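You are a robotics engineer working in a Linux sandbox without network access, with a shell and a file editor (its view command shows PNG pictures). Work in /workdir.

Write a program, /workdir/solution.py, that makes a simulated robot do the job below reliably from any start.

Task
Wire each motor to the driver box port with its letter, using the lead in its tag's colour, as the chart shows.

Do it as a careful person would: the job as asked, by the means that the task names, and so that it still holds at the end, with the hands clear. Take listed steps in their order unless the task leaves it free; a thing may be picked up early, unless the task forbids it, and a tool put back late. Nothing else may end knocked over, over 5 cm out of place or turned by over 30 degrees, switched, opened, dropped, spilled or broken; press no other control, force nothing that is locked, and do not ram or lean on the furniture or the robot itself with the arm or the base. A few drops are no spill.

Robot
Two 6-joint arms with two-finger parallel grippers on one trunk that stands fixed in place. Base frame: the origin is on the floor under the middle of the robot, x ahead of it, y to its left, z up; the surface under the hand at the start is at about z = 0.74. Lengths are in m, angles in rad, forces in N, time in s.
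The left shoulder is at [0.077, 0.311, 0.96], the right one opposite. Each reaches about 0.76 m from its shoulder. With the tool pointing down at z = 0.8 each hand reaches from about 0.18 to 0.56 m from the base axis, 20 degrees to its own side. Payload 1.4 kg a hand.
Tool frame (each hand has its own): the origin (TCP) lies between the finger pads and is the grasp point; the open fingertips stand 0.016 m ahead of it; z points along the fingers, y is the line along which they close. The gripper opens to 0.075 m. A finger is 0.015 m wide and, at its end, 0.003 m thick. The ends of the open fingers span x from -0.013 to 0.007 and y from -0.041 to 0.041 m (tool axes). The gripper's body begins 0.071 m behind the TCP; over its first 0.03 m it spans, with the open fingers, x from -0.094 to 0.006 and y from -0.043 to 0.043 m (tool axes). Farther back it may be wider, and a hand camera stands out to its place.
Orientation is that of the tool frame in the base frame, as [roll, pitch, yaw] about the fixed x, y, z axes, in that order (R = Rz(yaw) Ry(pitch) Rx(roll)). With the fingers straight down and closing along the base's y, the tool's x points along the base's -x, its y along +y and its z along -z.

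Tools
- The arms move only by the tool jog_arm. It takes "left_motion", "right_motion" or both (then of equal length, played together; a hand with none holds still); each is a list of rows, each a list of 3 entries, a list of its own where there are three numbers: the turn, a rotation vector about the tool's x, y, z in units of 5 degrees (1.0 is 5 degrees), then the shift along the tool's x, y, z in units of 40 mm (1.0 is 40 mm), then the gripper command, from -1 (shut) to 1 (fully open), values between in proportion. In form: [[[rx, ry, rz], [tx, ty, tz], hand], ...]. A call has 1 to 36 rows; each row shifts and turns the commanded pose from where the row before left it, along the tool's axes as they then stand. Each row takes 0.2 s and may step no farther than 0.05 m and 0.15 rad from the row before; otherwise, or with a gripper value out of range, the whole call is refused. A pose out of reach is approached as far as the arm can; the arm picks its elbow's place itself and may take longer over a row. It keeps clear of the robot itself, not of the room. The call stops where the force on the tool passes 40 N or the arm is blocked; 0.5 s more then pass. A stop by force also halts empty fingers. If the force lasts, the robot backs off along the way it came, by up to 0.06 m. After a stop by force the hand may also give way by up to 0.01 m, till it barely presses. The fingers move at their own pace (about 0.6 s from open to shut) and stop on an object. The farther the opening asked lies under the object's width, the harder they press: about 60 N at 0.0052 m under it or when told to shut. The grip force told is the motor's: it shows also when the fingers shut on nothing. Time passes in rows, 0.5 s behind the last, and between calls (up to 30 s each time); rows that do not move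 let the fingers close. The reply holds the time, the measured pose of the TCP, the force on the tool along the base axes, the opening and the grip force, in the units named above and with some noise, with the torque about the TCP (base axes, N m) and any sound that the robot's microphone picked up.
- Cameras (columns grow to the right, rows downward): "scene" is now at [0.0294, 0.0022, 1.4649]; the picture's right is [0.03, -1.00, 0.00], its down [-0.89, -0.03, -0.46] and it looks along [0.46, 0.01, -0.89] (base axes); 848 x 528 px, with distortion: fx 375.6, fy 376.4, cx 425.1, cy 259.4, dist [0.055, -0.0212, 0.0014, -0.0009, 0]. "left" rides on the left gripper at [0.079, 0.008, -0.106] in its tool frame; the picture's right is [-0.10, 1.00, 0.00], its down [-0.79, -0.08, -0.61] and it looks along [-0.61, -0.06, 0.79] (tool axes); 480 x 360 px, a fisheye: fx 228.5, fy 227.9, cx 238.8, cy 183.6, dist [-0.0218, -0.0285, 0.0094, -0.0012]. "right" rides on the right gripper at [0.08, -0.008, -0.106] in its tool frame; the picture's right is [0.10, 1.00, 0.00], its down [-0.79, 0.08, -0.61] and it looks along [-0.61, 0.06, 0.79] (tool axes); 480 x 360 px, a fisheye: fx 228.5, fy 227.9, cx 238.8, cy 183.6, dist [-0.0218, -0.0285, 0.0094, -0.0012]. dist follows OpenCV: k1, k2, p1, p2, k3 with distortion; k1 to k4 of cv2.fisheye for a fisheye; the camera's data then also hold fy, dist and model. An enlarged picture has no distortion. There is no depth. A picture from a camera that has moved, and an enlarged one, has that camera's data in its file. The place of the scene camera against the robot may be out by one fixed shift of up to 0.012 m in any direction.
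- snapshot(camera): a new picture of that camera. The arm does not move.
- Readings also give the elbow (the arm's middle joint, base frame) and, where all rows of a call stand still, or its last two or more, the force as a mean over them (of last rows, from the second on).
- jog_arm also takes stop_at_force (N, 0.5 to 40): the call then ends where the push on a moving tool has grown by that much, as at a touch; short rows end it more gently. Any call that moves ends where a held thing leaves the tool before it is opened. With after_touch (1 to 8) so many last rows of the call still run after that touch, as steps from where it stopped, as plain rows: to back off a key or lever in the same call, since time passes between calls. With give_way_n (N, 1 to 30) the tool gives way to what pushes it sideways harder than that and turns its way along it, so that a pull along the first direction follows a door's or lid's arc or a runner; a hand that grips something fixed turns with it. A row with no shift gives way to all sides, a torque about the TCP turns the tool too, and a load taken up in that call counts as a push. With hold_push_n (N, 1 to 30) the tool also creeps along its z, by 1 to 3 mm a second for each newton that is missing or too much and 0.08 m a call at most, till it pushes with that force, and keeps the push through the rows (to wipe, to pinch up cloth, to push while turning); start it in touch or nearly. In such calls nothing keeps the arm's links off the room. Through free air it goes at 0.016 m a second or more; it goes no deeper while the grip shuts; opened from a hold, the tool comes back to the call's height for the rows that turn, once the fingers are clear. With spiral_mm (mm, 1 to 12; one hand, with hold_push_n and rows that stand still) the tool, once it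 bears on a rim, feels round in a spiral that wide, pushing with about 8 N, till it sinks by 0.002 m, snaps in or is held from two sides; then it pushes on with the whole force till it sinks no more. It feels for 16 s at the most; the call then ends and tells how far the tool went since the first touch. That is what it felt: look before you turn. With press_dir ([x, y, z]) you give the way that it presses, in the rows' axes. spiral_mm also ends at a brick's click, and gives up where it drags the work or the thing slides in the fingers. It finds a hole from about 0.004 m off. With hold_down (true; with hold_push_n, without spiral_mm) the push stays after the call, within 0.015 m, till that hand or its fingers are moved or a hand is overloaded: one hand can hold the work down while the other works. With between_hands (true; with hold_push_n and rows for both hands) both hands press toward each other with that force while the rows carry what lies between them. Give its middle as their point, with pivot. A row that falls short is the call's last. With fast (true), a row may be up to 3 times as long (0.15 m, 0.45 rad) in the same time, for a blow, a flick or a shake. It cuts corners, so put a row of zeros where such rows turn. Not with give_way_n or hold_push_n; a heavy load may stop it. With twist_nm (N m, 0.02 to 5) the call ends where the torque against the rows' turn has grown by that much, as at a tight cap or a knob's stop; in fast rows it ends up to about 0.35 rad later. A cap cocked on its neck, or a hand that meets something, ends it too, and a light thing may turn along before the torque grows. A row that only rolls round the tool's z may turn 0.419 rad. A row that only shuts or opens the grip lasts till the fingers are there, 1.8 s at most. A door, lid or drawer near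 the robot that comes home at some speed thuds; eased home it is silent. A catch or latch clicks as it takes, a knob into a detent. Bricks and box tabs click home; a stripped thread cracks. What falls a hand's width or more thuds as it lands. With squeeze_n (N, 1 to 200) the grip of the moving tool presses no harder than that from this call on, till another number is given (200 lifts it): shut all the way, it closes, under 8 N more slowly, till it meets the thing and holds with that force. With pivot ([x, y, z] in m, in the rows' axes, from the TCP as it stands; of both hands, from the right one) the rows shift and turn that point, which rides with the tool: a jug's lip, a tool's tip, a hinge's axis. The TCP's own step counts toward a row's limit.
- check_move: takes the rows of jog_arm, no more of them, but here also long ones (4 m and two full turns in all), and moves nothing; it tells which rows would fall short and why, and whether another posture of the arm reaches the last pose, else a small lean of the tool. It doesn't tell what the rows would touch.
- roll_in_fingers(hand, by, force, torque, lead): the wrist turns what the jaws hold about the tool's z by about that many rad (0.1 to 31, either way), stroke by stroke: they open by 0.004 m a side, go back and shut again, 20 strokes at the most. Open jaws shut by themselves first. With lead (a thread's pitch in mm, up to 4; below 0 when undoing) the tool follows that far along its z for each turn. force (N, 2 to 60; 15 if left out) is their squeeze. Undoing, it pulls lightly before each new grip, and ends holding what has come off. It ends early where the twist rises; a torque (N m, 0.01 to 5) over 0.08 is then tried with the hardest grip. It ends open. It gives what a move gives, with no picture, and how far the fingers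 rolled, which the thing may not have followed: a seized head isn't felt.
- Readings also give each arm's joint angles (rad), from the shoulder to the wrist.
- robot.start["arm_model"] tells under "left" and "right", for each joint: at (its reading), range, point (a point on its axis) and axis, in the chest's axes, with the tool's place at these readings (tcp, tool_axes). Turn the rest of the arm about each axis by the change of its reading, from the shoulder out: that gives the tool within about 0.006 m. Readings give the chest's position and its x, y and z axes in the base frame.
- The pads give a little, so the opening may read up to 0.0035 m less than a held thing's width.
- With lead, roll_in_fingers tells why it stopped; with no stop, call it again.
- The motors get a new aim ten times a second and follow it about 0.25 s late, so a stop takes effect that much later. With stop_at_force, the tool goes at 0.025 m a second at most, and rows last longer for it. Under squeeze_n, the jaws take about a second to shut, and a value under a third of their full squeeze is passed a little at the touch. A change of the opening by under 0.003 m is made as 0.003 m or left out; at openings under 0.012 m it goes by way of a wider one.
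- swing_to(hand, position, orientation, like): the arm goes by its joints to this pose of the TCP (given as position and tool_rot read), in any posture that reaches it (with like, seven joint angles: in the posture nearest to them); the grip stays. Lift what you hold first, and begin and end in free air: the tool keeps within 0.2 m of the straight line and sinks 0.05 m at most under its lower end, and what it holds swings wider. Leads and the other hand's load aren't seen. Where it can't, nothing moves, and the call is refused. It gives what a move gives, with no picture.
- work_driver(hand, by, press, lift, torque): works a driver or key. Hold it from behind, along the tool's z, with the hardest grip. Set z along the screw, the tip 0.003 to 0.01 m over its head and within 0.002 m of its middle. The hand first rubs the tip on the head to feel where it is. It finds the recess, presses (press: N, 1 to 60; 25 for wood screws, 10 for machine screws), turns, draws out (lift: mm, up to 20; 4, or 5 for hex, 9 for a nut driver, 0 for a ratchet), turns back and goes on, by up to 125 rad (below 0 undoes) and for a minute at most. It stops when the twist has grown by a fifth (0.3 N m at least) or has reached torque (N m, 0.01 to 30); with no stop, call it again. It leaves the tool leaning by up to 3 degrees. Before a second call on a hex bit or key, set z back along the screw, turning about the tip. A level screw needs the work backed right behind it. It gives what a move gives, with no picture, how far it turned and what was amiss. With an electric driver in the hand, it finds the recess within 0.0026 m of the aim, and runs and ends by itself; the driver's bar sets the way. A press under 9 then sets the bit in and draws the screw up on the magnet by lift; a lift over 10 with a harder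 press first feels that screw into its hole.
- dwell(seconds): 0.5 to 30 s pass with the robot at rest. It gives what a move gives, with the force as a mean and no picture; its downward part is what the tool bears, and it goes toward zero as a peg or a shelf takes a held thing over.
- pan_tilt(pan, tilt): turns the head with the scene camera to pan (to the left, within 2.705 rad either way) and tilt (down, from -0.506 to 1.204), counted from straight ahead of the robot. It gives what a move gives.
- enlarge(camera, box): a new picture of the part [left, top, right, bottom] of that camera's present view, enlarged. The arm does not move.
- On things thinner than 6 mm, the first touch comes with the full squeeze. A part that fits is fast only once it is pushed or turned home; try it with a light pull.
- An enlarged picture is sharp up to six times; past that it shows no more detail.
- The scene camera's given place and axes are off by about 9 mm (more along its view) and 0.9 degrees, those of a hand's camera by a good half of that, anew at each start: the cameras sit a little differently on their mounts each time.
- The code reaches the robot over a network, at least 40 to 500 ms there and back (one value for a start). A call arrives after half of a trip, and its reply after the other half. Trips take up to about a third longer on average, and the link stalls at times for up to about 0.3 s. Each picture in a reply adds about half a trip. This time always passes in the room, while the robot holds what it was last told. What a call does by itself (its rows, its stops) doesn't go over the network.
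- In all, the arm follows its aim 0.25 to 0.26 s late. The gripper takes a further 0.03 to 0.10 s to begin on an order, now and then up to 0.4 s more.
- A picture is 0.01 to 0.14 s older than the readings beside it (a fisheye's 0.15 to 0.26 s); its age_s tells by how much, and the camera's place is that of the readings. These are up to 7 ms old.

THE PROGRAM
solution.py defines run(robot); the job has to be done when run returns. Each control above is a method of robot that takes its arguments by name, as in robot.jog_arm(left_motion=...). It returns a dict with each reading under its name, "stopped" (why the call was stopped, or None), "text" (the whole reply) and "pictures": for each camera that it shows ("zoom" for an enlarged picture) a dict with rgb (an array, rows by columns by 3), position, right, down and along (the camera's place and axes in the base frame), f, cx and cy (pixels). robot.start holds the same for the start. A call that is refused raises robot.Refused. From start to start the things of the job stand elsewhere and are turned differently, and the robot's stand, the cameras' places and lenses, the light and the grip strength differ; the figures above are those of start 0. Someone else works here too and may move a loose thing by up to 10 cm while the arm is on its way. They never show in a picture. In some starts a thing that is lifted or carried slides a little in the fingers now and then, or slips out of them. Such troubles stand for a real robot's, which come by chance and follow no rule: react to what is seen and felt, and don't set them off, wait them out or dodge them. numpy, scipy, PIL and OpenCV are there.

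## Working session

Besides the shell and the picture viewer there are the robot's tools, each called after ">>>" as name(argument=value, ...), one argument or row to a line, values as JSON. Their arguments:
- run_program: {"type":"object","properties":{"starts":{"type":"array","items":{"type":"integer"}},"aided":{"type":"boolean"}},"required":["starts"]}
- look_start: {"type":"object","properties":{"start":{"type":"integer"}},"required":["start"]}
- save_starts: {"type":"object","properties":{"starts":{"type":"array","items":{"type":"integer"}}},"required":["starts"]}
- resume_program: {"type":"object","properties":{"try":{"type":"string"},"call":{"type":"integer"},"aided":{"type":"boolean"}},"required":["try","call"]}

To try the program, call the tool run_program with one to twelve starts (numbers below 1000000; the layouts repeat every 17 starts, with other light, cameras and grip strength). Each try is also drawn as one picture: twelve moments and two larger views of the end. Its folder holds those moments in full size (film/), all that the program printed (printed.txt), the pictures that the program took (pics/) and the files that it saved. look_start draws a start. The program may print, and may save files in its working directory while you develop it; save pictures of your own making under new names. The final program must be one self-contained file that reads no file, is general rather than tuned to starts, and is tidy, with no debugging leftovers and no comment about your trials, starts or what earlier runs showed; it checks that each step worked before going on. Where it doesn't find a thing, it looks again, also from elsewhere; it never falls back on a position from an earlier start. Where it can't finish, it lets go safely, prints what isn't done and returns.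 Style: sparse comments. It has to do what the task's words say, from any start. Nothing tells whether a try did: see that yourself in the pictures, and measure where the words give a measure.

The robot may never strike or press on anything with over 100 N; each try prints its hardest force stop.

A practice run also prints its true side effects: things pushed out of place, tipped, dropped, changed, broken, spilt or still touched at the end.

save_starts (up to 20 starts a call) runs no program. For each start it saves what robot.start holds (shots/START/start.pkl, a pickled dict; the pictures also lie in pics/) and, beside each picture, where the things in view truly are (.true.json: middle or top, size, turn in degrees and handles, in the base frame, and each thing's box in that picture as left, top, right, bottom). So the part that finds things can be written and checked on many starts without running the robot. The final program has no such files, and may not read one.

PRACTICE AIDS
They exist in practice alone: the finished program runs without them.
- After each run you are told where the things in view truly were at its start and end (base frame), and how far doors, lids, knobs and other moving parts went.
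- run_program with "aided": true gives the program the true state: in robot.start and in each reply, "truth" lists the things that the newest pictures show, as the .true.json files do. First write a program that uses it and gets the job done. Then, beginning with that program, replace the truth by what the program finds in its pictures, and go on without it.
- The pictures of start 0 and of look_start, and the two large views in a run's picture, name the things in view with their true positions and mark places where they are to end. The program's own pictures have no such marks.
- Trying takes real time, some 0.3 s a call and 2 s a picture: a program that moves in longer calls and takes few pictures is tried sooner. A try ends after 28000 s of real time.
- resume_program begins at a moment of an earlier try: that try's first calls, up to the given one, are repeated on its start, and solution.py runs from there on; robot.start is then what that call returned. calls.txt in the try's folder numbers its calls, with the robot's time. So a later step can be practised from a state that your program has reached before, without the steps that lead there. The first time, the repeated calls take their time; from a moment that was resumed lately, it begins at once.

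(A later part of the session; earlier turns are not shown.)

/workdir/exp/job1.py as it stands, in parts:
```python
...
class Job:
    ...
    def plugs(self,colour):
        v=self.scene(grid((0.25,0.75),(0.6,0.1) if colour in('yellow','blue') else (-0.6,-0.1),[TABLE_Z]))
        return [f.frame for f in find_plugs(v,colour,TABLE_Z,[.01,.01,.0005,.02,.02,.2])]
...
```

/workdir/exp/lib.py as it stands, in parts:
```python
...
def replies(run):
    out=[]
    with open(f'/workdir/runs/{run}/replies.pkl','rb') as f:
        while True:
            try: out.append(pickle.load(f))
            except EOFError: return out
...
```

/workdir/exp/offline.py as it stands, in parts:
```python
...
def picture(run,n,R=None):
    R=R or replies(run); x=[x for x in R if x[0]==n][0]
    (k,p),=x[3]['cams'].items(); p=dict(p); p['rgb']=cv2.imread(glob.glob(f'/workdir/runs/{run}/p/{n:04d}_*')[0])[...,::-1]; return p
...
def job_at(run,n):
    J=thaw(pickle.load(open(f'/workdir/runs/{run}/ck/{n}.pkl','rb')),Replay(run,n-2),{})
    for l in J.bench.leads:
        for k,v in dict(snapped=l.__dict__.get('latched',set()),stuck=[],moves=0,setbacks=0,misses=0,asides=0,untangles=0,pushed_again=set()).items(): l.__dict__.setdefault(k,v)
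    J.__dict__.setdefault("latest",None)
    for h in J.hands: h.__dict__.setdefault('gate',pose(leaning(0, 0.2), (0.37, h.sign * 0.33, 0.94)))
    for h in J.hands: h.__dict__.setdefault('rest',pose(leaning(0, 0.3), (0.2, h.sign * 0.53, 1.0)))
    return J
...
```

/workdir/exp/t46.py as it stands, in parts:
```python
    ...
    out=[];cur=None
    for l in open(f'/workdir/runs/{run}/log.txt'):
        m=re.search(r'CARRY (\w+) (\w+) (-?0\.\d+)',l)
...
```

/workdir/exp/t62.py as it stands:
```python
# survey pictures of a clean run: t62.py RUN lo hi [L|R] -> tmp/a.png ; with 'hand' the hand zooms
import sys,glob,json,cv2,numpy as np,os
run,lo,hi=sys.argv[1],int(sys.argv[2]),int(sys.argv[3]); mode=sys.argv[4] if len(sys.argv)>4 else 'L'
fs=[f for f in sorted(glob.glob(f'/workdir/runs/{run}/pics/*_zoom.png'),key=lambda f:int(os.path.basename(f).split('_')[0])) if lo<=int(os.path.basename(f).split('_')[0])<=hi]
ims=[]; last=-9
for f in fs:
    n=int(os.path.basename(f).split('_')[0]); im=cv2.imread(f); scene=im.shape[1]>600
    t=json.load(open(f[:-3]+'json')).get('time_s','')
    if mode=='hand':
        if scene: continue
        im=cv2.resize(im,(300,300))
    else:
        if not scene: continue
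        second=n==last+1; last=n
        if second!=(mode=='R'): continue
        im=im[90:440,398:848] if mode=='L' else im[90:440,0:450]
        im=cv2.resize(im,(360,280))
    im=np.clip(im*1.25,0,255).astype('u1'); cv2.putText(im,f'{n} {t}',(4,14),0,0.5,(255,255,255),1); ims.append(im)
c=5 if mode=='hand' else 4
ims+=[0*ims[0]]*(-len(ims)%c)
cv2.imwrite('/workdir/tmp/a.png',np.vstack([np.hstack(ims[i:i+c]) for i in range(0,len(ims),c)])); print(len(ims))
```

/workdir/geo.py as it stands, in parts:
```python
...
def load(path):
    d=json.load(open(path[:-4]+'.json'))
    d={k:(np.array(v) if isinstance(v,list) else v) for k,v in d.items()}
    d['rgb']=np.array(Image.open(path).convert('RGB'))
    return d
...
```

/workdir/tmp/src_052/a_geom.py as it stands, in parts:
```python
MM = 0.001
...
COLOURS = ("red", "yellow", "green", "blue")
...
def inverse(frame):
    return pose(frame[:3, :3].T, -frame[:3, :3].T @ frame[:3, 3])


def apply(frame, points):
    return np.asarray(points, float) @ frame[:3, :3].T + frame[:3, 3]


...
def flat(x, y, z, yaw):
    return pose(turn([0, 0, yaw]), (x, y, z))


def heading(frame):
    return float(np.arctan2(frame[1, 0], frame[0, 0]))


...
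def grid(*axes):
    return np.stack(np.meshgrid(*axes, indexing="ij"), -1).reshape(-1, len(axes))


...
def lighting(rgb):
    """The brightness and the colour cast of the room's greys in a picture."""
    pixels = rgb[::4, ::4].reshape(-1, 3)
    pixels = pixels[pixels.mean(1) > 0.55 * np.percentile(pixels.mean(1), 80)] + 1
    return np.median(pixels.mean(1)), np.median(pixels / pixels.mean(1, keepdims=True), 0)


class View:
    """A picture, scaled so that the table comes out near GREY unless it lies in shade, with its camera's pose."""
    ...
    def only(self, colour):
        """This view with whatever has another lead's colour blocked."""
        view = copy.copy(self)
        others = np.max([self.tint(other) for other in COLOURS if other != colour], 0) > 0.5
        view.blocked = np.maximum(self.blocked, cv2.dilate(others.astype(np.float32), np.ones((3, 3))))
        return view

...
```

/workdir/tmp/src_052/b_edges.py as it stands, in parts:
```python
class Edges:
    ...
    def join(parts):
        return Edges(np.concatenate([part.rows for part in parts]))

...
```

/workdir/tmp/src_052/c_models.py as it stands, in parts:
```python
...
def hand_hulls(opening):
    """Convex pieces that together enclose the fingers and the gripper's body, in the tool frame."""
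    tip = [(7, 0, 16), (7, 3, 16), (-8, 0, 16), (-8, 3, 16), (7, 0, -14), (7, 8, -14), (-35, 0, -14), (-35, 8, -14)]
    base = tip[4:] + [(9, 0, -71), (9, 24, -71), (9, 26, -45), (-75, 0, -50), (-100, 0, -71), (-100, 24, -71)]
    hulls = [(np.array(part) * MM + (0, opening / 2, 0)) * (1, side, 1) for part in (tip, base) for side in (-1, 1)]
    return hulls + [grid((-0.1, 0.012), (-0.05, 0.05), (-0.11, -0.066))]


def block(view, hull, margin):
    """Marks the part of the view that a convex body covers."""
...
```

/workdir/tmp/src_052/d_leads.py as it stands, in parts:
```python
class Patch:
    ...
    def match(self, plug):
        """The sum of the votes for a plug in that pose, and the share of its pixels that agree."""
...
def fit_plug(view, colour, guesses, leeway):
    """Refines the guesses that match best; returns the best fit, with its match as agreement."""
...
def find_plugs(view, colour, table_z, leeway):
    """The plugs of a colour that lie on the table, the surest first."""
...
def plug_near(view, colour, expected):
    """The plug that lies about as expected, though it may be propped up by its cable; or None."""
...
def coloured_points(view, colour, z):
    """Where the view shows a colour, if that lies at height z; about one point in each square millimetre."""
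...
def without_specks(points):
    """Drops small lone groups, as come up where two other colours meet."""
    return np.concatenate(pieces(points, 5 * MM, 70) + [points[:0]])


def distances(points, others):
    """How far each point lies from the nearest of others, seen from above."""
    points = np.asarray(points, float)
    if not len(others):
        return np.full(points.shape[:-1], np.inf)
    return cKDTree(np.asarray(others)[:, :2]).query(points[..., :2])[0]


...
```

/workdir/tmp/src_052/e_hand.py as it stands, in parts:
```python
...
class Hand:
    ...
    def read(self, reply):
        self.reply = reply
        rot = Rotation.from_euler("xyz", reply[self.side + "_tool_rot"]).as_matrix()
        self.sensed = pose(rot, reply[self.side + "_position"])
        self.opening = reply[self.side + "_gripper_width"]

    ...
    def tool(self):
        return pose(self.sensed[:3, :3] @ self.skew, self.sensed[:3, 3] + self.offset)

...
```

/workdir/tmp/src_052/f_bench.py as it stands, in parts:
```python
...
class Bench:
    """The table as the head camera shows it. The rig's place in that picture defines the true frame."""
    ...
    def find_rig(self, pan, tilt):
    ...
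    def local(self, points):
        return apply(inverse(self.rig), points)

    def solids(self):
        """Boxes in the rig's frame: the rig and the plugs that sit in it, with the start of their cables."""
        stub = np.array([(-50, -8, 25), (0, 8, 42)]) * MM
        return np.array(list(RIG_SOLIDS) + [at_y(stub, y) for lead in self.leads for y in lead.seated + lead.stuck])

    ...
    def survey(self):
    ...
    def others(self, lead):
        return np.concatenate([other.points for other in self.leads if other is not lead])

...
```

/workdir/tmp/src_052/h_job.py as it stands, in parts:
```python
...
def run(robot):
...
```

View /workdir/tmp/a.png

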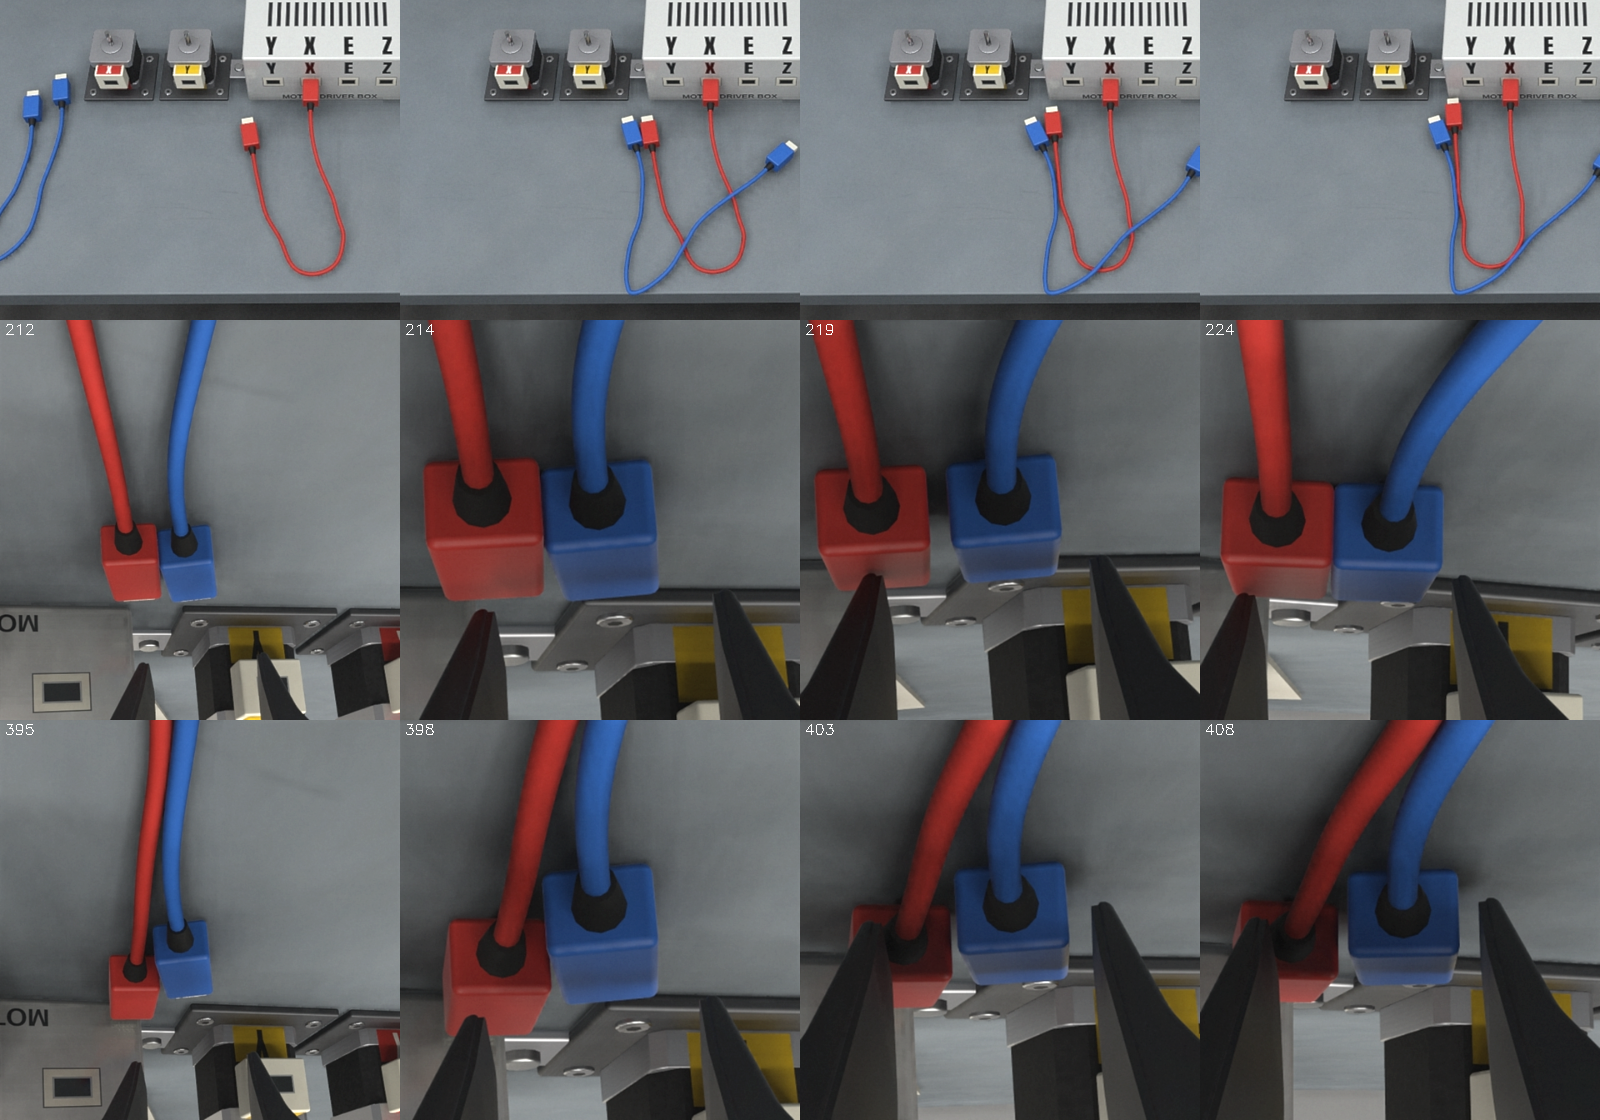

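```bash
cd /workdir && cat runs/053_start1043/pics/006_zoom.json; echo; cat runs/053_start1043/pics/005_scene.json; cat > exp/clean.py <<'EOF'
# offline surveys of any run from its pics/: surveys(run) yields (n, bench)
exec(open('/workdir/exp/offline.py').read())
import os
note=lambda *a:None
def load_pic(f):
    p=json.load(open(f[:-3]+'json')); p['rgb']=cv2.imread(f)[...,::-1]; return p
class Feed:
    Refused=KeyError
    def __init__(self): self.q=[]
    def pan_tilt(self,**k): pass
    def check_move(self,**k): return {'text':'every row is in reach'}
    def enlarge(self,camera,box): return {'pictures':{'zoom':load_pic(self.q.pop(0))}}
    def snapshot(self,camera): return {'pictures':{camera:load_pic(self.q.pop(0))}}
def surveys(run):
    num=lambda f:int(os.path.basename(f).split('_')[0])
    fs=[f for f in sorted(glob.glob(f'/workdir/runs/{run}/pics/*.png'),key=num) if num(f)>0 and (f.endswith('_scene.png') or (f.endswith('_zoom.png') and json.load(open(f[:-3]+'json'))['position'][2]>1.3))]
    feed=Feed(); b=Bench(feed); feed.q=fs
    while len(feed.q)>1:
        if feed.q[0].endswith('_scene.png'): b.find_rig(0,0); continue
        n=num(feed.q[1]); b.survey()
        for l in b.leads: l.snapped=set(l.seated+l.stuck); l.pushed_again=set(l.snapped)
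        yield n,b
EOF
cat > exp/t63.py <<'EOF'
exec(open('/workdir/exp/clean.py').read())
import sys
from multiprocessing import Pool
def one(run):
    out=[]
    for n,b in surveys(run):
        L={l.colour:l for l in b.leads}; r,bl=L['red'],L['blue']
        if bl.seated or bl.stuck: break
        if not (r.seated or r.stuck): continue
        b.find_plugs(bl); b.find_plugs(r)
        P=[inverse(b.rig)@p for p in sorted(bl.plugs,key=lambda p:p[1,3])]
        if len(P)==2 and P[0][1,3]<0.05 and r.plugs:
            tr=b.rig@P[1]
            side=distances(apply(tr,grid((-0.013,-0.005,0.003),(-0.008,0.008),[0])),b.others(bl)).min()
            out.append('%s L%d n%d lead(%4.0f %4.0f %3.0f) trail(%4.0f %4.0f %3.0f) red(%4.0f %4.0f) spread %3.0f gap %3.0f'%(run,int(run.split('start')[1])%17,n,*P[0][:2,3]*1000,np.degrees(heading(P[0])),*P[1][:2,3]*1000,np.degrees(heading(P[1])),*b.local(r.plugs[0][:3,3])[:2]*1000,(P[1][1,3]-P[0][1,3])*1000,side*1000))
    return out
runs=[os.path.basename(d) for a in sys.argv[1:] for d in sorted(glob.glob(f'/workdir/runs/{a}*'))]
cv2.setNumThreads(1)
with Pool(2) as p: res=[x for o in p.map(one,runs) for x in o]
open('/workdir/tmp/gaps.txt','w').write('\n'.join(res)+'\n')
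EOF
export OMP_NUM_THREADS=1 OPENBLAS_NUM_THREADS=1; time python3 exp/t63.py 052_ 053_ 051_ 045_; sort -k2,2V tmp/gaps.txt | sed 's/_start/ /'
```

```text
052 1020 L0 n142 lead( -62  -52 -43) trail( -43  170  33) red( -41   86) spread 222 gap  62
052 1021 L1 n126 lead( -85  -63 -45) trail( -61  182  40) red( -44   72) spread 246 gap  89
045 733 L2 n170 lead(-127  -64 -52) trail( -82  178  37) red( -51   78) spread 242 gap  82
045 750 L2 n167 lead(-129  -63 -52) trail( -79  175  35) red( -69   80) spread 238 gap  74
045 767 L2 n176 lead(-131  -64 -48) trail( -95  181  36) red( -49   79) spread 244 gap  90
051 300001 L2 n150 lead(-129  -62 -52) trail( -95  181  37) red( -70   82) spread 243 gap  81
051 784 L2 n142 lead(-131  -63 -49) trail( -93  180  37) red( -64   80) spread 243 gap  83
052 1022 L2 n152 lead(-132  -62 -49) trail( -93  181  36) red( -65   79) spread 243 gap  84
052 1023 L3 n135 lead( -61  -49 -41) trail( -41  171  40) red( -45   92) spread 220 gap  55
051 300003 L4 n122 lead( -82  -67 -46) trail( -75  185  42) red( -41   73) spread 251 gap  94
052 1024 L4 n131 lead( -84  -67 -45) trail( -65  160  31) red( -44   74) spread 228 gap  68
051 300021 L5 n139 lead( -57  -53 -43) trail( -40  191  39) red( -40   91) spread 244 gap  76
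052 1025 L5 n149 lead( -56  -54 -43) trail( -51  194  41) red( -40   93) spread 248 gap  79
052 1026 L6 n213 lead( -73  -51 -41) trail( -51   99  21) red( -39   78) spread 150 gap   6
052 1026 L6 n242 lead( -73  -50 -39) trail( -52  100  21) red( -30   77) spread 150 gap  11
053 1043 L6 n208 lead( -71  -50 -42) trail( -44   99  18) red( -44   81) spread 148 gap   0
053 1043 L6 n237 lead( -71  -49 -42) trail( -43   95  15) red( -40   79) spread 145 gap   1
053 1043 L6 n266 lead( -70  -49 -42) trail( -43   95  15) red( -35   77) spread 145 gap   3
053 1043 L6 n281 lead( -89  -16 -45) trail( -46   99  -3) red( -34   78) spread 115 gap   5
053 1043 L6 n303 lead( -75  -68 -30) trail( -45   93  25) red( -33   78) spread 161 gap   2
053 1043 L6 n331 lead( -75  -68 -30) trail( -45   92  25) red( -29   77) spread 161 gap   3
053 1043 L6 n359 lead( -75  -68 -30) trail( -45   91  25) red( -27   78) spread 159 gap   1
053 1043 L6 n374 lead( -92  -37 -43) trail( -44   94   4) red( -24   78) spread 131 gap   3
053 1043 L6 n392 lead( -75  -75 -32) trail( -44   91  21) red( -23   78) spread 166 gap   1
052 1027 L7 n121 lead( -82  -55 -46) trail( -76  186  40) red( -50   87) spread 241 gap  80
052 1028 L8 n143 lead( -64  -42 -45) trail( -51  186  40) red( -48   87) spread 228 gap  74
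052 1029 L9 n118 lead( -78  -46 -43) trail( -78  191  41) red( -53   90) spread 238 gap  80
053 300025 L9 n128 lead( -62  -41 -36) trail( -75  183  41) red( -58   88) spread 224 gap  73
045 843 L10 n265 lead(-120  -66 -40) trail( -26  174  89) red( -75   81) spread 240 gap  74
045 843 L10 n280 lead(-133  -54 -29) trail( -67  139  66) red( -73   88) spread 192 gap  24
045 860 L10 n217 lead(-127  -50 -36) trail( -29  151  74) red( -74   86) spread 201 gap  47
045 860 L10 n233 lead(-142  -34 -15) trail( -80  132  56) red( -73   88) spread 166 gap  20
045 860 L10 n256 lead(-130  -71 -20) trail( -78  128  74) red( -73   88) spread 199 gap  16
045 877 L10 n245 lead(-125  -67 -39) trail( -23  153  77) red( -59   72) spread 220 gap  62
045 877 L10 n261 lead(-137  -53 -24) trail( -76  121  62) red( -54   83) spread 174 gap  18
045 894 L10 n221 lead(-124  -64 -34) trail( -34  115  57) red( -59   77) spread 178 gap  15
045 911 L10 n227 lead(-135  -40 -36) trail( -30  146  67) red( -60   77) spread 186 gap  47
045 911 L10 n259 lead(-147   -8 -12) trail( -80  134  44) red( -60   79) spread 142 gap  36
045 911 L10 n281 lead(-127  -64 -24) trail( -76  130  72) red( -60   79) spread 194 gap  29
045 928 L10 n212 lead(-122  -68 -36) trail( -25  120  61) red( -74   81) spread 188 gap  30
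045 928 L10 n229 lead(-141  -38 -21) trail( -73  110  48) red( -74   84) spread 148 gap   2
045 928 L10 n252 lead(-133  -81 -20) trail( -79  113  66) red( -73   85) spread 194 gap   5
045 945 L10 n235 lead(-123  -77 -38) trail( -27  157  85) red( -58   69) spread 235 gap  69
045 945 L10 n250 lead(-133  -63 -24) trail( -72  121  64) red( -55   77) spread 184 gap  22
045 962 L10 n212 lead(-124  -67 -34) trail( -33  115  57) red( -61   77) spread 182 gap  17
052 1030 L10 n242 lead(-131  -50 -37) trail( -31  130  59) red( -53   73) spread 180 gap  33
053 1047 L10 n254 lead(-125  -67 -35) trail( -30  151  77) red( -74   81) spread 218 gap  52
053 1047 L10 n269 lead(-139  -50 -14) trail( -78  123  60) red( -74   82) spread 173 gap  17
053 1064 L10 n248 lead(-118  -68 -39) trail( -32  177  88) red( -77   82) spread 245 gap  75
053 1064 L10 n263 lead(-132  -53 -21) trail( -72  144  68) red( -74   91) spread 198 gap  28
052 1031 L11 n116 lead( -91  -64 -51) trail( -65  200  47) red( -47   71) spread 263 gap 105
051 300079 L12 n144 lead( -56  -50 -42) trail( -49  173  35) red( -44   85) spread 223 gap  65
053 1032 L12 n148 lead( -56  -49 -44) trail( -38  165  30) red( -42   88) spread 214 gap  54
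053 300096 L12 n149 lead( -54  -50 -42) trail( -39  164  29) red( -42   88) spread 214 gap  53
053 1033 L13 n147 lead( -80  -63 -45) trail( -46  167  33) red( -36   88) spread 230 gap  58
053 1034 L14 n143 lead( -68  -65 -48) trail( -42  179  36) red( -45   67) spread 244 gap  88
051 300065 L15 n223 lead( -72  -52 -43) trail( -66  195  45) red( -44   83) spread 247 gap  91
053 1035 L15 n217 lead( -77  -48 -45) trail( -71  205  48) red( -44   82) spread 253 gap 102
053 1052 L15 n216 lead( -79  -54 -43) trail( -70  188  43) red( -41   78) spread 242 gap  91
053 1036 L16 n207 lead( -58  -63  -2) trail(-137  130  63) red( -57   87) spread 192 gap  53
053 1053 L16 n216 lead( -63  -64  20) trail(-132   51  48) red( -45   87) spread 116 gap  14cat: runs/053_start1043/pics/006_zoom.json: No such file or directory
cat: runs/053_start1043/pics/005_scene.json: No such file or directory

real	4m41.738s
user	8m54.856s
sys	0m8.010s
```

```bash
cd /workdir; python3 exp/t62.py 053_start1043 405 460 hand; grep -n "" runs/053_start1043/calls.txt | sed -n 395,456p | awk '{printf "%s %s; ",$2,substr($4,1,3)}'
```

```text
15
474.5 jog; 474.6 enl; 475.5 jog; 475.6 enl; 476.6 jog; 476.7 enl; 478.0 jog; 479.6 jog; 479.7 sna; 480.1 enl; 481.3 jog; 482.1 jog; 482.2 enl; 483.5 jog; 484.7 dwe; 486.2 jog; 487.4 jog; 488.4 jog; 489.9 jog; 493.7 jog; 494.6 swi; 494.7 enl; 494.9 enl; 498.8 che; 502.7 jog; 502.8 enl; 504.1 jog; 504.3 enl; 505.6 jog; 505.7 enl; 506.9 jog; 508.9 jog; 509.8 jog; 509.9 enl; 511.6 jog; 511.7 sna; 512.2 enl; 513.4 jog; 514.4 jog; 514.5 enl; 515.5 jog; 516.3 jog; 516.4 enl; 517.4 jog; 517.5 enl; 518.4 jog; 518.5 enl; 519.5 jog; 519.6 enl; 520.5 jog; 520.6 enl; 521.6 jog; 521.7 enl; 523.1 jog; 527.3 jog; 528.3 jog; 530.7 jog; 531.6 jog; 532.6 jog; 534.0 jog; 537.6 jog; 537.7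 enl; 
```

View /workdir/tmp/a.png

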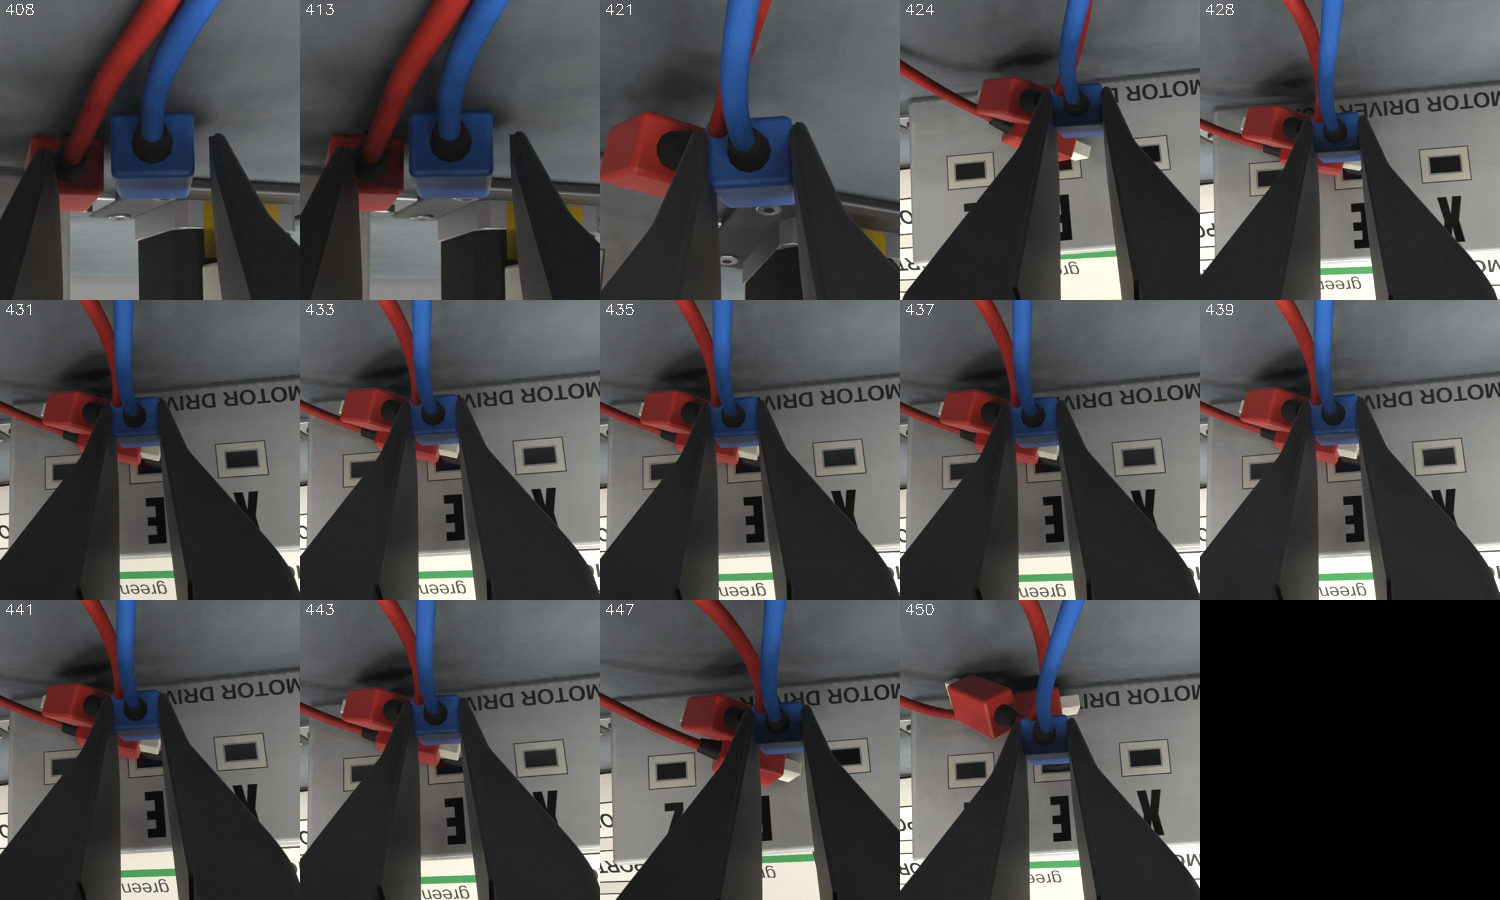

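```bash
cd /workdir && grep -A14 -m1 "CARRY" runs/051_start784/log.txt | cut -c1-200; cat runs/0[3-5]*/log.txt 2>/dev/null | grep "  held \[" | awk '{print $NF}' | python3 -c "
import sys,numpy as np
a=np.array([float(x) for x in sys.stdin])*1000; print(len(a),np.percentile(a,[0,0.5,2,25,50,75,98,99.5,99.9,100]).round(1), np.sort(a)[-25:].round(1))"; sed -n 1,75p src/c_models.py | grep -n "PLUG\|APEX\|FINGER\|def " 
```

```text
[52 69s] CARRY red right None [ -55.4 -269.4    6.5] [  0.    0.  -36.9] [ -55.4 -269.4   55. ] [  0.    0.  -36.9] [-80.  -99.4  55. ] [ 0.  0. 45.] [-80.  66.  55.] [ 0.  0. 45.] [-80.  66.  23.] [ 
[54 75s]  seen [ 6.  -3.6  4.1] [ 0.2  0.9 -1.2] 1.00 0.95
[56 77s]  plug 1.00 0.91 [  0.3   1.  -38.5] miss [-1.4  0.1 16.9]
[58 78s]  plug 1.00 0.92 [ -0.2   0.9 -38.6] miss [1.2 1.1 0.1]
[61 81s]   held [-2.6 -0.1  0.2] [-1.4  0.3  0. ] 0.92 35 0.0148
[68 94s] CHECKPOINT 68 
[68 94s] plug red [ -30.5 -142.5    6.3] [  0.6   1.  -60.7] 0.92 0.98
[68 94s] plug red [-70.9  64.    6.3] [-3.4  0.9 27.9] 0.94 0.99
[69 94s] CARRY red right 0.019 [ -30.5 -142.5    6.5] [  0.    0.  -60.7] [ -30.5 -142.5   55. ] [  0.    0.  -60.7] [-80.  -1.  55.] [0. 0. 0.] [-58.  19.  36.] [0. 0. 0.]
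[71 102s]  seen [-3.2 -3.4 -6. ] [-0.7  4.6 -3.8] 1.00 0.95
[73 104s]  plug 1.00 0.95 [ -0.8   5.  -65.2] miss [-4.7 -0.5 17.3]
[76 106s]  plug 0.99 0.88 [ -1.    5.  -65.3] miss [-1.1  1.7 -0.7]
[79 109s]   held [-0.5  0.   1.3] [-2.2  0.3  0. ] 1.00 32 0.0148
[81 112s]  wide rig 0.77 477
[82 112s]  rig 0.97 142 moved at socket [-0.1  0.1  0.2]
3391 [ 1.8 14.6 14.6 14.7 14.8 14.9 15.1 15.2 15.2 15.8] [15.2 15.2 15.2 15.2 15.2 15.2 15.2 15.2 15.2 15.2 15.2 15.2 15.2 15.2
 15.2 15.2 15.2 15.2 15.2 15.2 15.2 15.2 15.2 15.2 15.8]
25:PLUG_BODY = np.array([(-13, -8, -6.5), (13, 8, 6.5)]) * MM
26:PLUG_NOSE = np.array([(13, -5.8, -2.65), (21, 5.8, 2.65)]) * MM
27:PLUG_CONE = np.array([(-21, -2.8, -2.8), (-13, 2.8, 2.8)]) * MM
28:PLUG_TAIL = np.array([(-30, -1.6, -1.6), (-21, 1.6, 1.6)]) * MM
32:APEX = np.array([6, 0, 15]) * MM
36:def at_y(box, y):
43:def upright_rectangle(x, y, z, half_width, half_height):
47:def level_rectangle(near, far, y, half_width, z):
51:def vent_slots():
55:def top_letter(letter, y):
62:    def __init__(self, letters=""):
```

```bash
cd /workdir && cat > exp/t64.py <<'EOF'
# collects the hand views of every pick in debug runs: first close look and the last one before closing
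exec(open('/workdir/exp/offline.py').read())
import sys,os,re
from multiprocessing import Pool
note=lambda *a:None
def one(run):
    out=[]; R=replies(run); byn={x[0]:x for x in R}; ck=None; cur=None; picks=[]
    for line in open(f'/workdir/runs/{run}/log.txt'):
        m=re.match(r'\[(\d+) \d+s\] (.*)',line)
        if not m: continue
        n,t=int(m[1]),m[2]
        if t.startswith('CHECKPOINT'): ck=n; cur=None
        elif t.startswith('CARRY'):
            w=t.split(); v=[float(x) for x in re.findall(r'-?\d+\.\d*',' '.join(w[4:]))[:6]]
            cur=dict(run=run,ck=ck,colour=w[1],side=w[2],v=v,looks=[],fail=''); picks.append(cur)
        elif cur is not None and (t.startswith(' seen') or t.startswith(' plug ')): cur['looks'].append(n)
        elif cur is not None and t.startswith('SETBACK'): cur['fail']=t[8:70]
    for p in picks:
        if len(p['looks'])<2: continue
        try:
            J=job_at(run,p['ck']); h=[h for h in J.hands if h.side==p['side']][0]; b=J.bench
            plug=b.rig@flat(*np.array(p['v'][:3])*MM,np.radians(p['v'][5]))
            if p['v'][2]>20: continue
            views=[]
            for n in (p['looks'][0],p['looks'][1],p['looks'][-1]):
                x=byn[n]; tool=x[4][p['side']][1]; pic=picture(run,n,R); v=View(pic,tool@h.camera,shade=min(70,0.72*getattr(h.lens,'brightness',100)) if '051' not in run else 35)
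                op=x[3][p['side']+'_gripper_width']
                for hull in hand_hulls(op): block(v,apply(tool,hull),0.8*MM)
                views.append((n,v,tool,op))
            others=[c for c in COLOURS if c!=p['colour']]
            near=min(distances(plug[:3,3],without_specks(coloured_points(views[0][1],c,plug[2,3]))) for c in others)
            if near>0.045: out.append(dict(p,near=near)); continue
            f0=plug_near(views[0][1].only(p['colour']),p['colour'],plug).frame
            f1=fit_plug(views[1][1].only(p['colour']),p['colour'],[f0],[0.005]*3+[0.08,0.08,0.1]).frame
            f2=fit_plug(views[2][1].only(p['colour']),p['colour'],[f1],[0.005]*3+[0.08,0.08,0.1]).frame
            out.append(dict(p,near=near,frames=[f0,f1,f2],tools=[v[2] for v in views],ns=[v[0] for v in views],ops=[v[3] for v in views],camera=h.camera,rig=b.rig,solids=b.solids()))
        except Exception as e: print(run,p['ck'],repr(e)[:100])
    return out
runs=[os.path.basename(d) for a in sys.argv[1:] for d in sorted(glob.glob(f'/workdir/runs/{a}*')) if os.path.exists(d+'/ck')]
cv2.setNumThreads(1)
with Pool(2) as p: res=[x for o in p.map(one,runs,1) for x in o]
pickle.dump(res,open('/workdir/tmp/picks.pkl','wb')); print(len(res),sum('frames' in r for r in res))
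EOF
export OMP_NUM_THREADS=1 OPENBLAS_NUM_THREADS=1; (python3 exp/t64.py 033_ 038_ 039_ 04 051_ > tmp/t64.out 2>&1 &) ; cp solution.py tmp/keep.py; cat > solution.py <<'EOF'
def run(robot):
    print(robot.start["left_gripper_width"], robot.start["left_grip_force"])
EOF
sed -n '400p;203p;204p;202p' runs/053_start1043/calls.txt
```

```text
202 261.4 s jog_arm
203 265.0 s jog_arm
204 265.1 s enlarge
400 476.7 s enlarge
```

>>> resume_program(
  try="053_start1043",
  call=400,
  aided=true,
)

```text
start 1043: the program ran to its end; ended at 477 s after 0 calls; force stops 0; side effects: rig red lead is still touched; rig blue lead is still touched; rig red lead is still touched; rig red lead does not stay where it was left; rig red lead does not stay where it was left; picture: runs/054_start1043/film.png
truly, at the start (base frame, m): red lead middle [0.512, -0.297, 0.744]; red plug middle [0.609, -0.266, 0.746], turned -89.0 degrees; red plug middle [0.613, -0.318, 0.746], turned -85.0 degrees; yellow lead middle [0.446, 0.399, 0.743]; yellow plug middle [0.526, 0.465, 0.746], turned -68.0 degrees; yellow plug middle [0.549, 0.409, 0.746], turned -68.0 degrees; green lead middle [0.484, -0.358, 0.744]; green plug middle [0.556, -0.432, 0.746], turned -119.0 degrees; green plug middle [0.586, -0.379, 0.747], turned -118.0 degrees; blue lead middle [0.558, 0.284, 0.743]; blue plug middle [0.664, 0.265, 0.746], turned -75.0 degrees; blue plug middle [0.649, 0.322, 0.746], turned -75.0 degrees
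truly, at the end (base frame, m): red lead middle [0.422, -0.072, 0.747]; red plug middle [0.479, -0.043, 0.758], turned -135.0 degrees; red plug middle [0.501, -0.035, 0.765], turned -3.0 degrees; yellow lead middle [0.446, 0.399, 0.743]; yellow plug middle [0.526, 0.465, 0.746], turned -68.0 degrees; yellow plug middle [0.549, 0.409, 0.746], turned -68.0 degrees; green lead middle [0.395, -0.448, 0.743]; green plug middle [0.514, -0.443, 0.746], turned -64.0 degrees; green plug middle [0.399, -0.32, 0.746], turned -16.0 degrees; blue lead middle [0.38, -0.037, 0.751]; blue plug middle [0.472, -0.111, 0.747], turned -107.0 degrees; blue plug middle [0.473, -0.019, 0.767], turned -92.0 degrees; wiring chart middle [0.803, -0.067, 0.873], turned -74.0 degrees
0.0148 59.9
```

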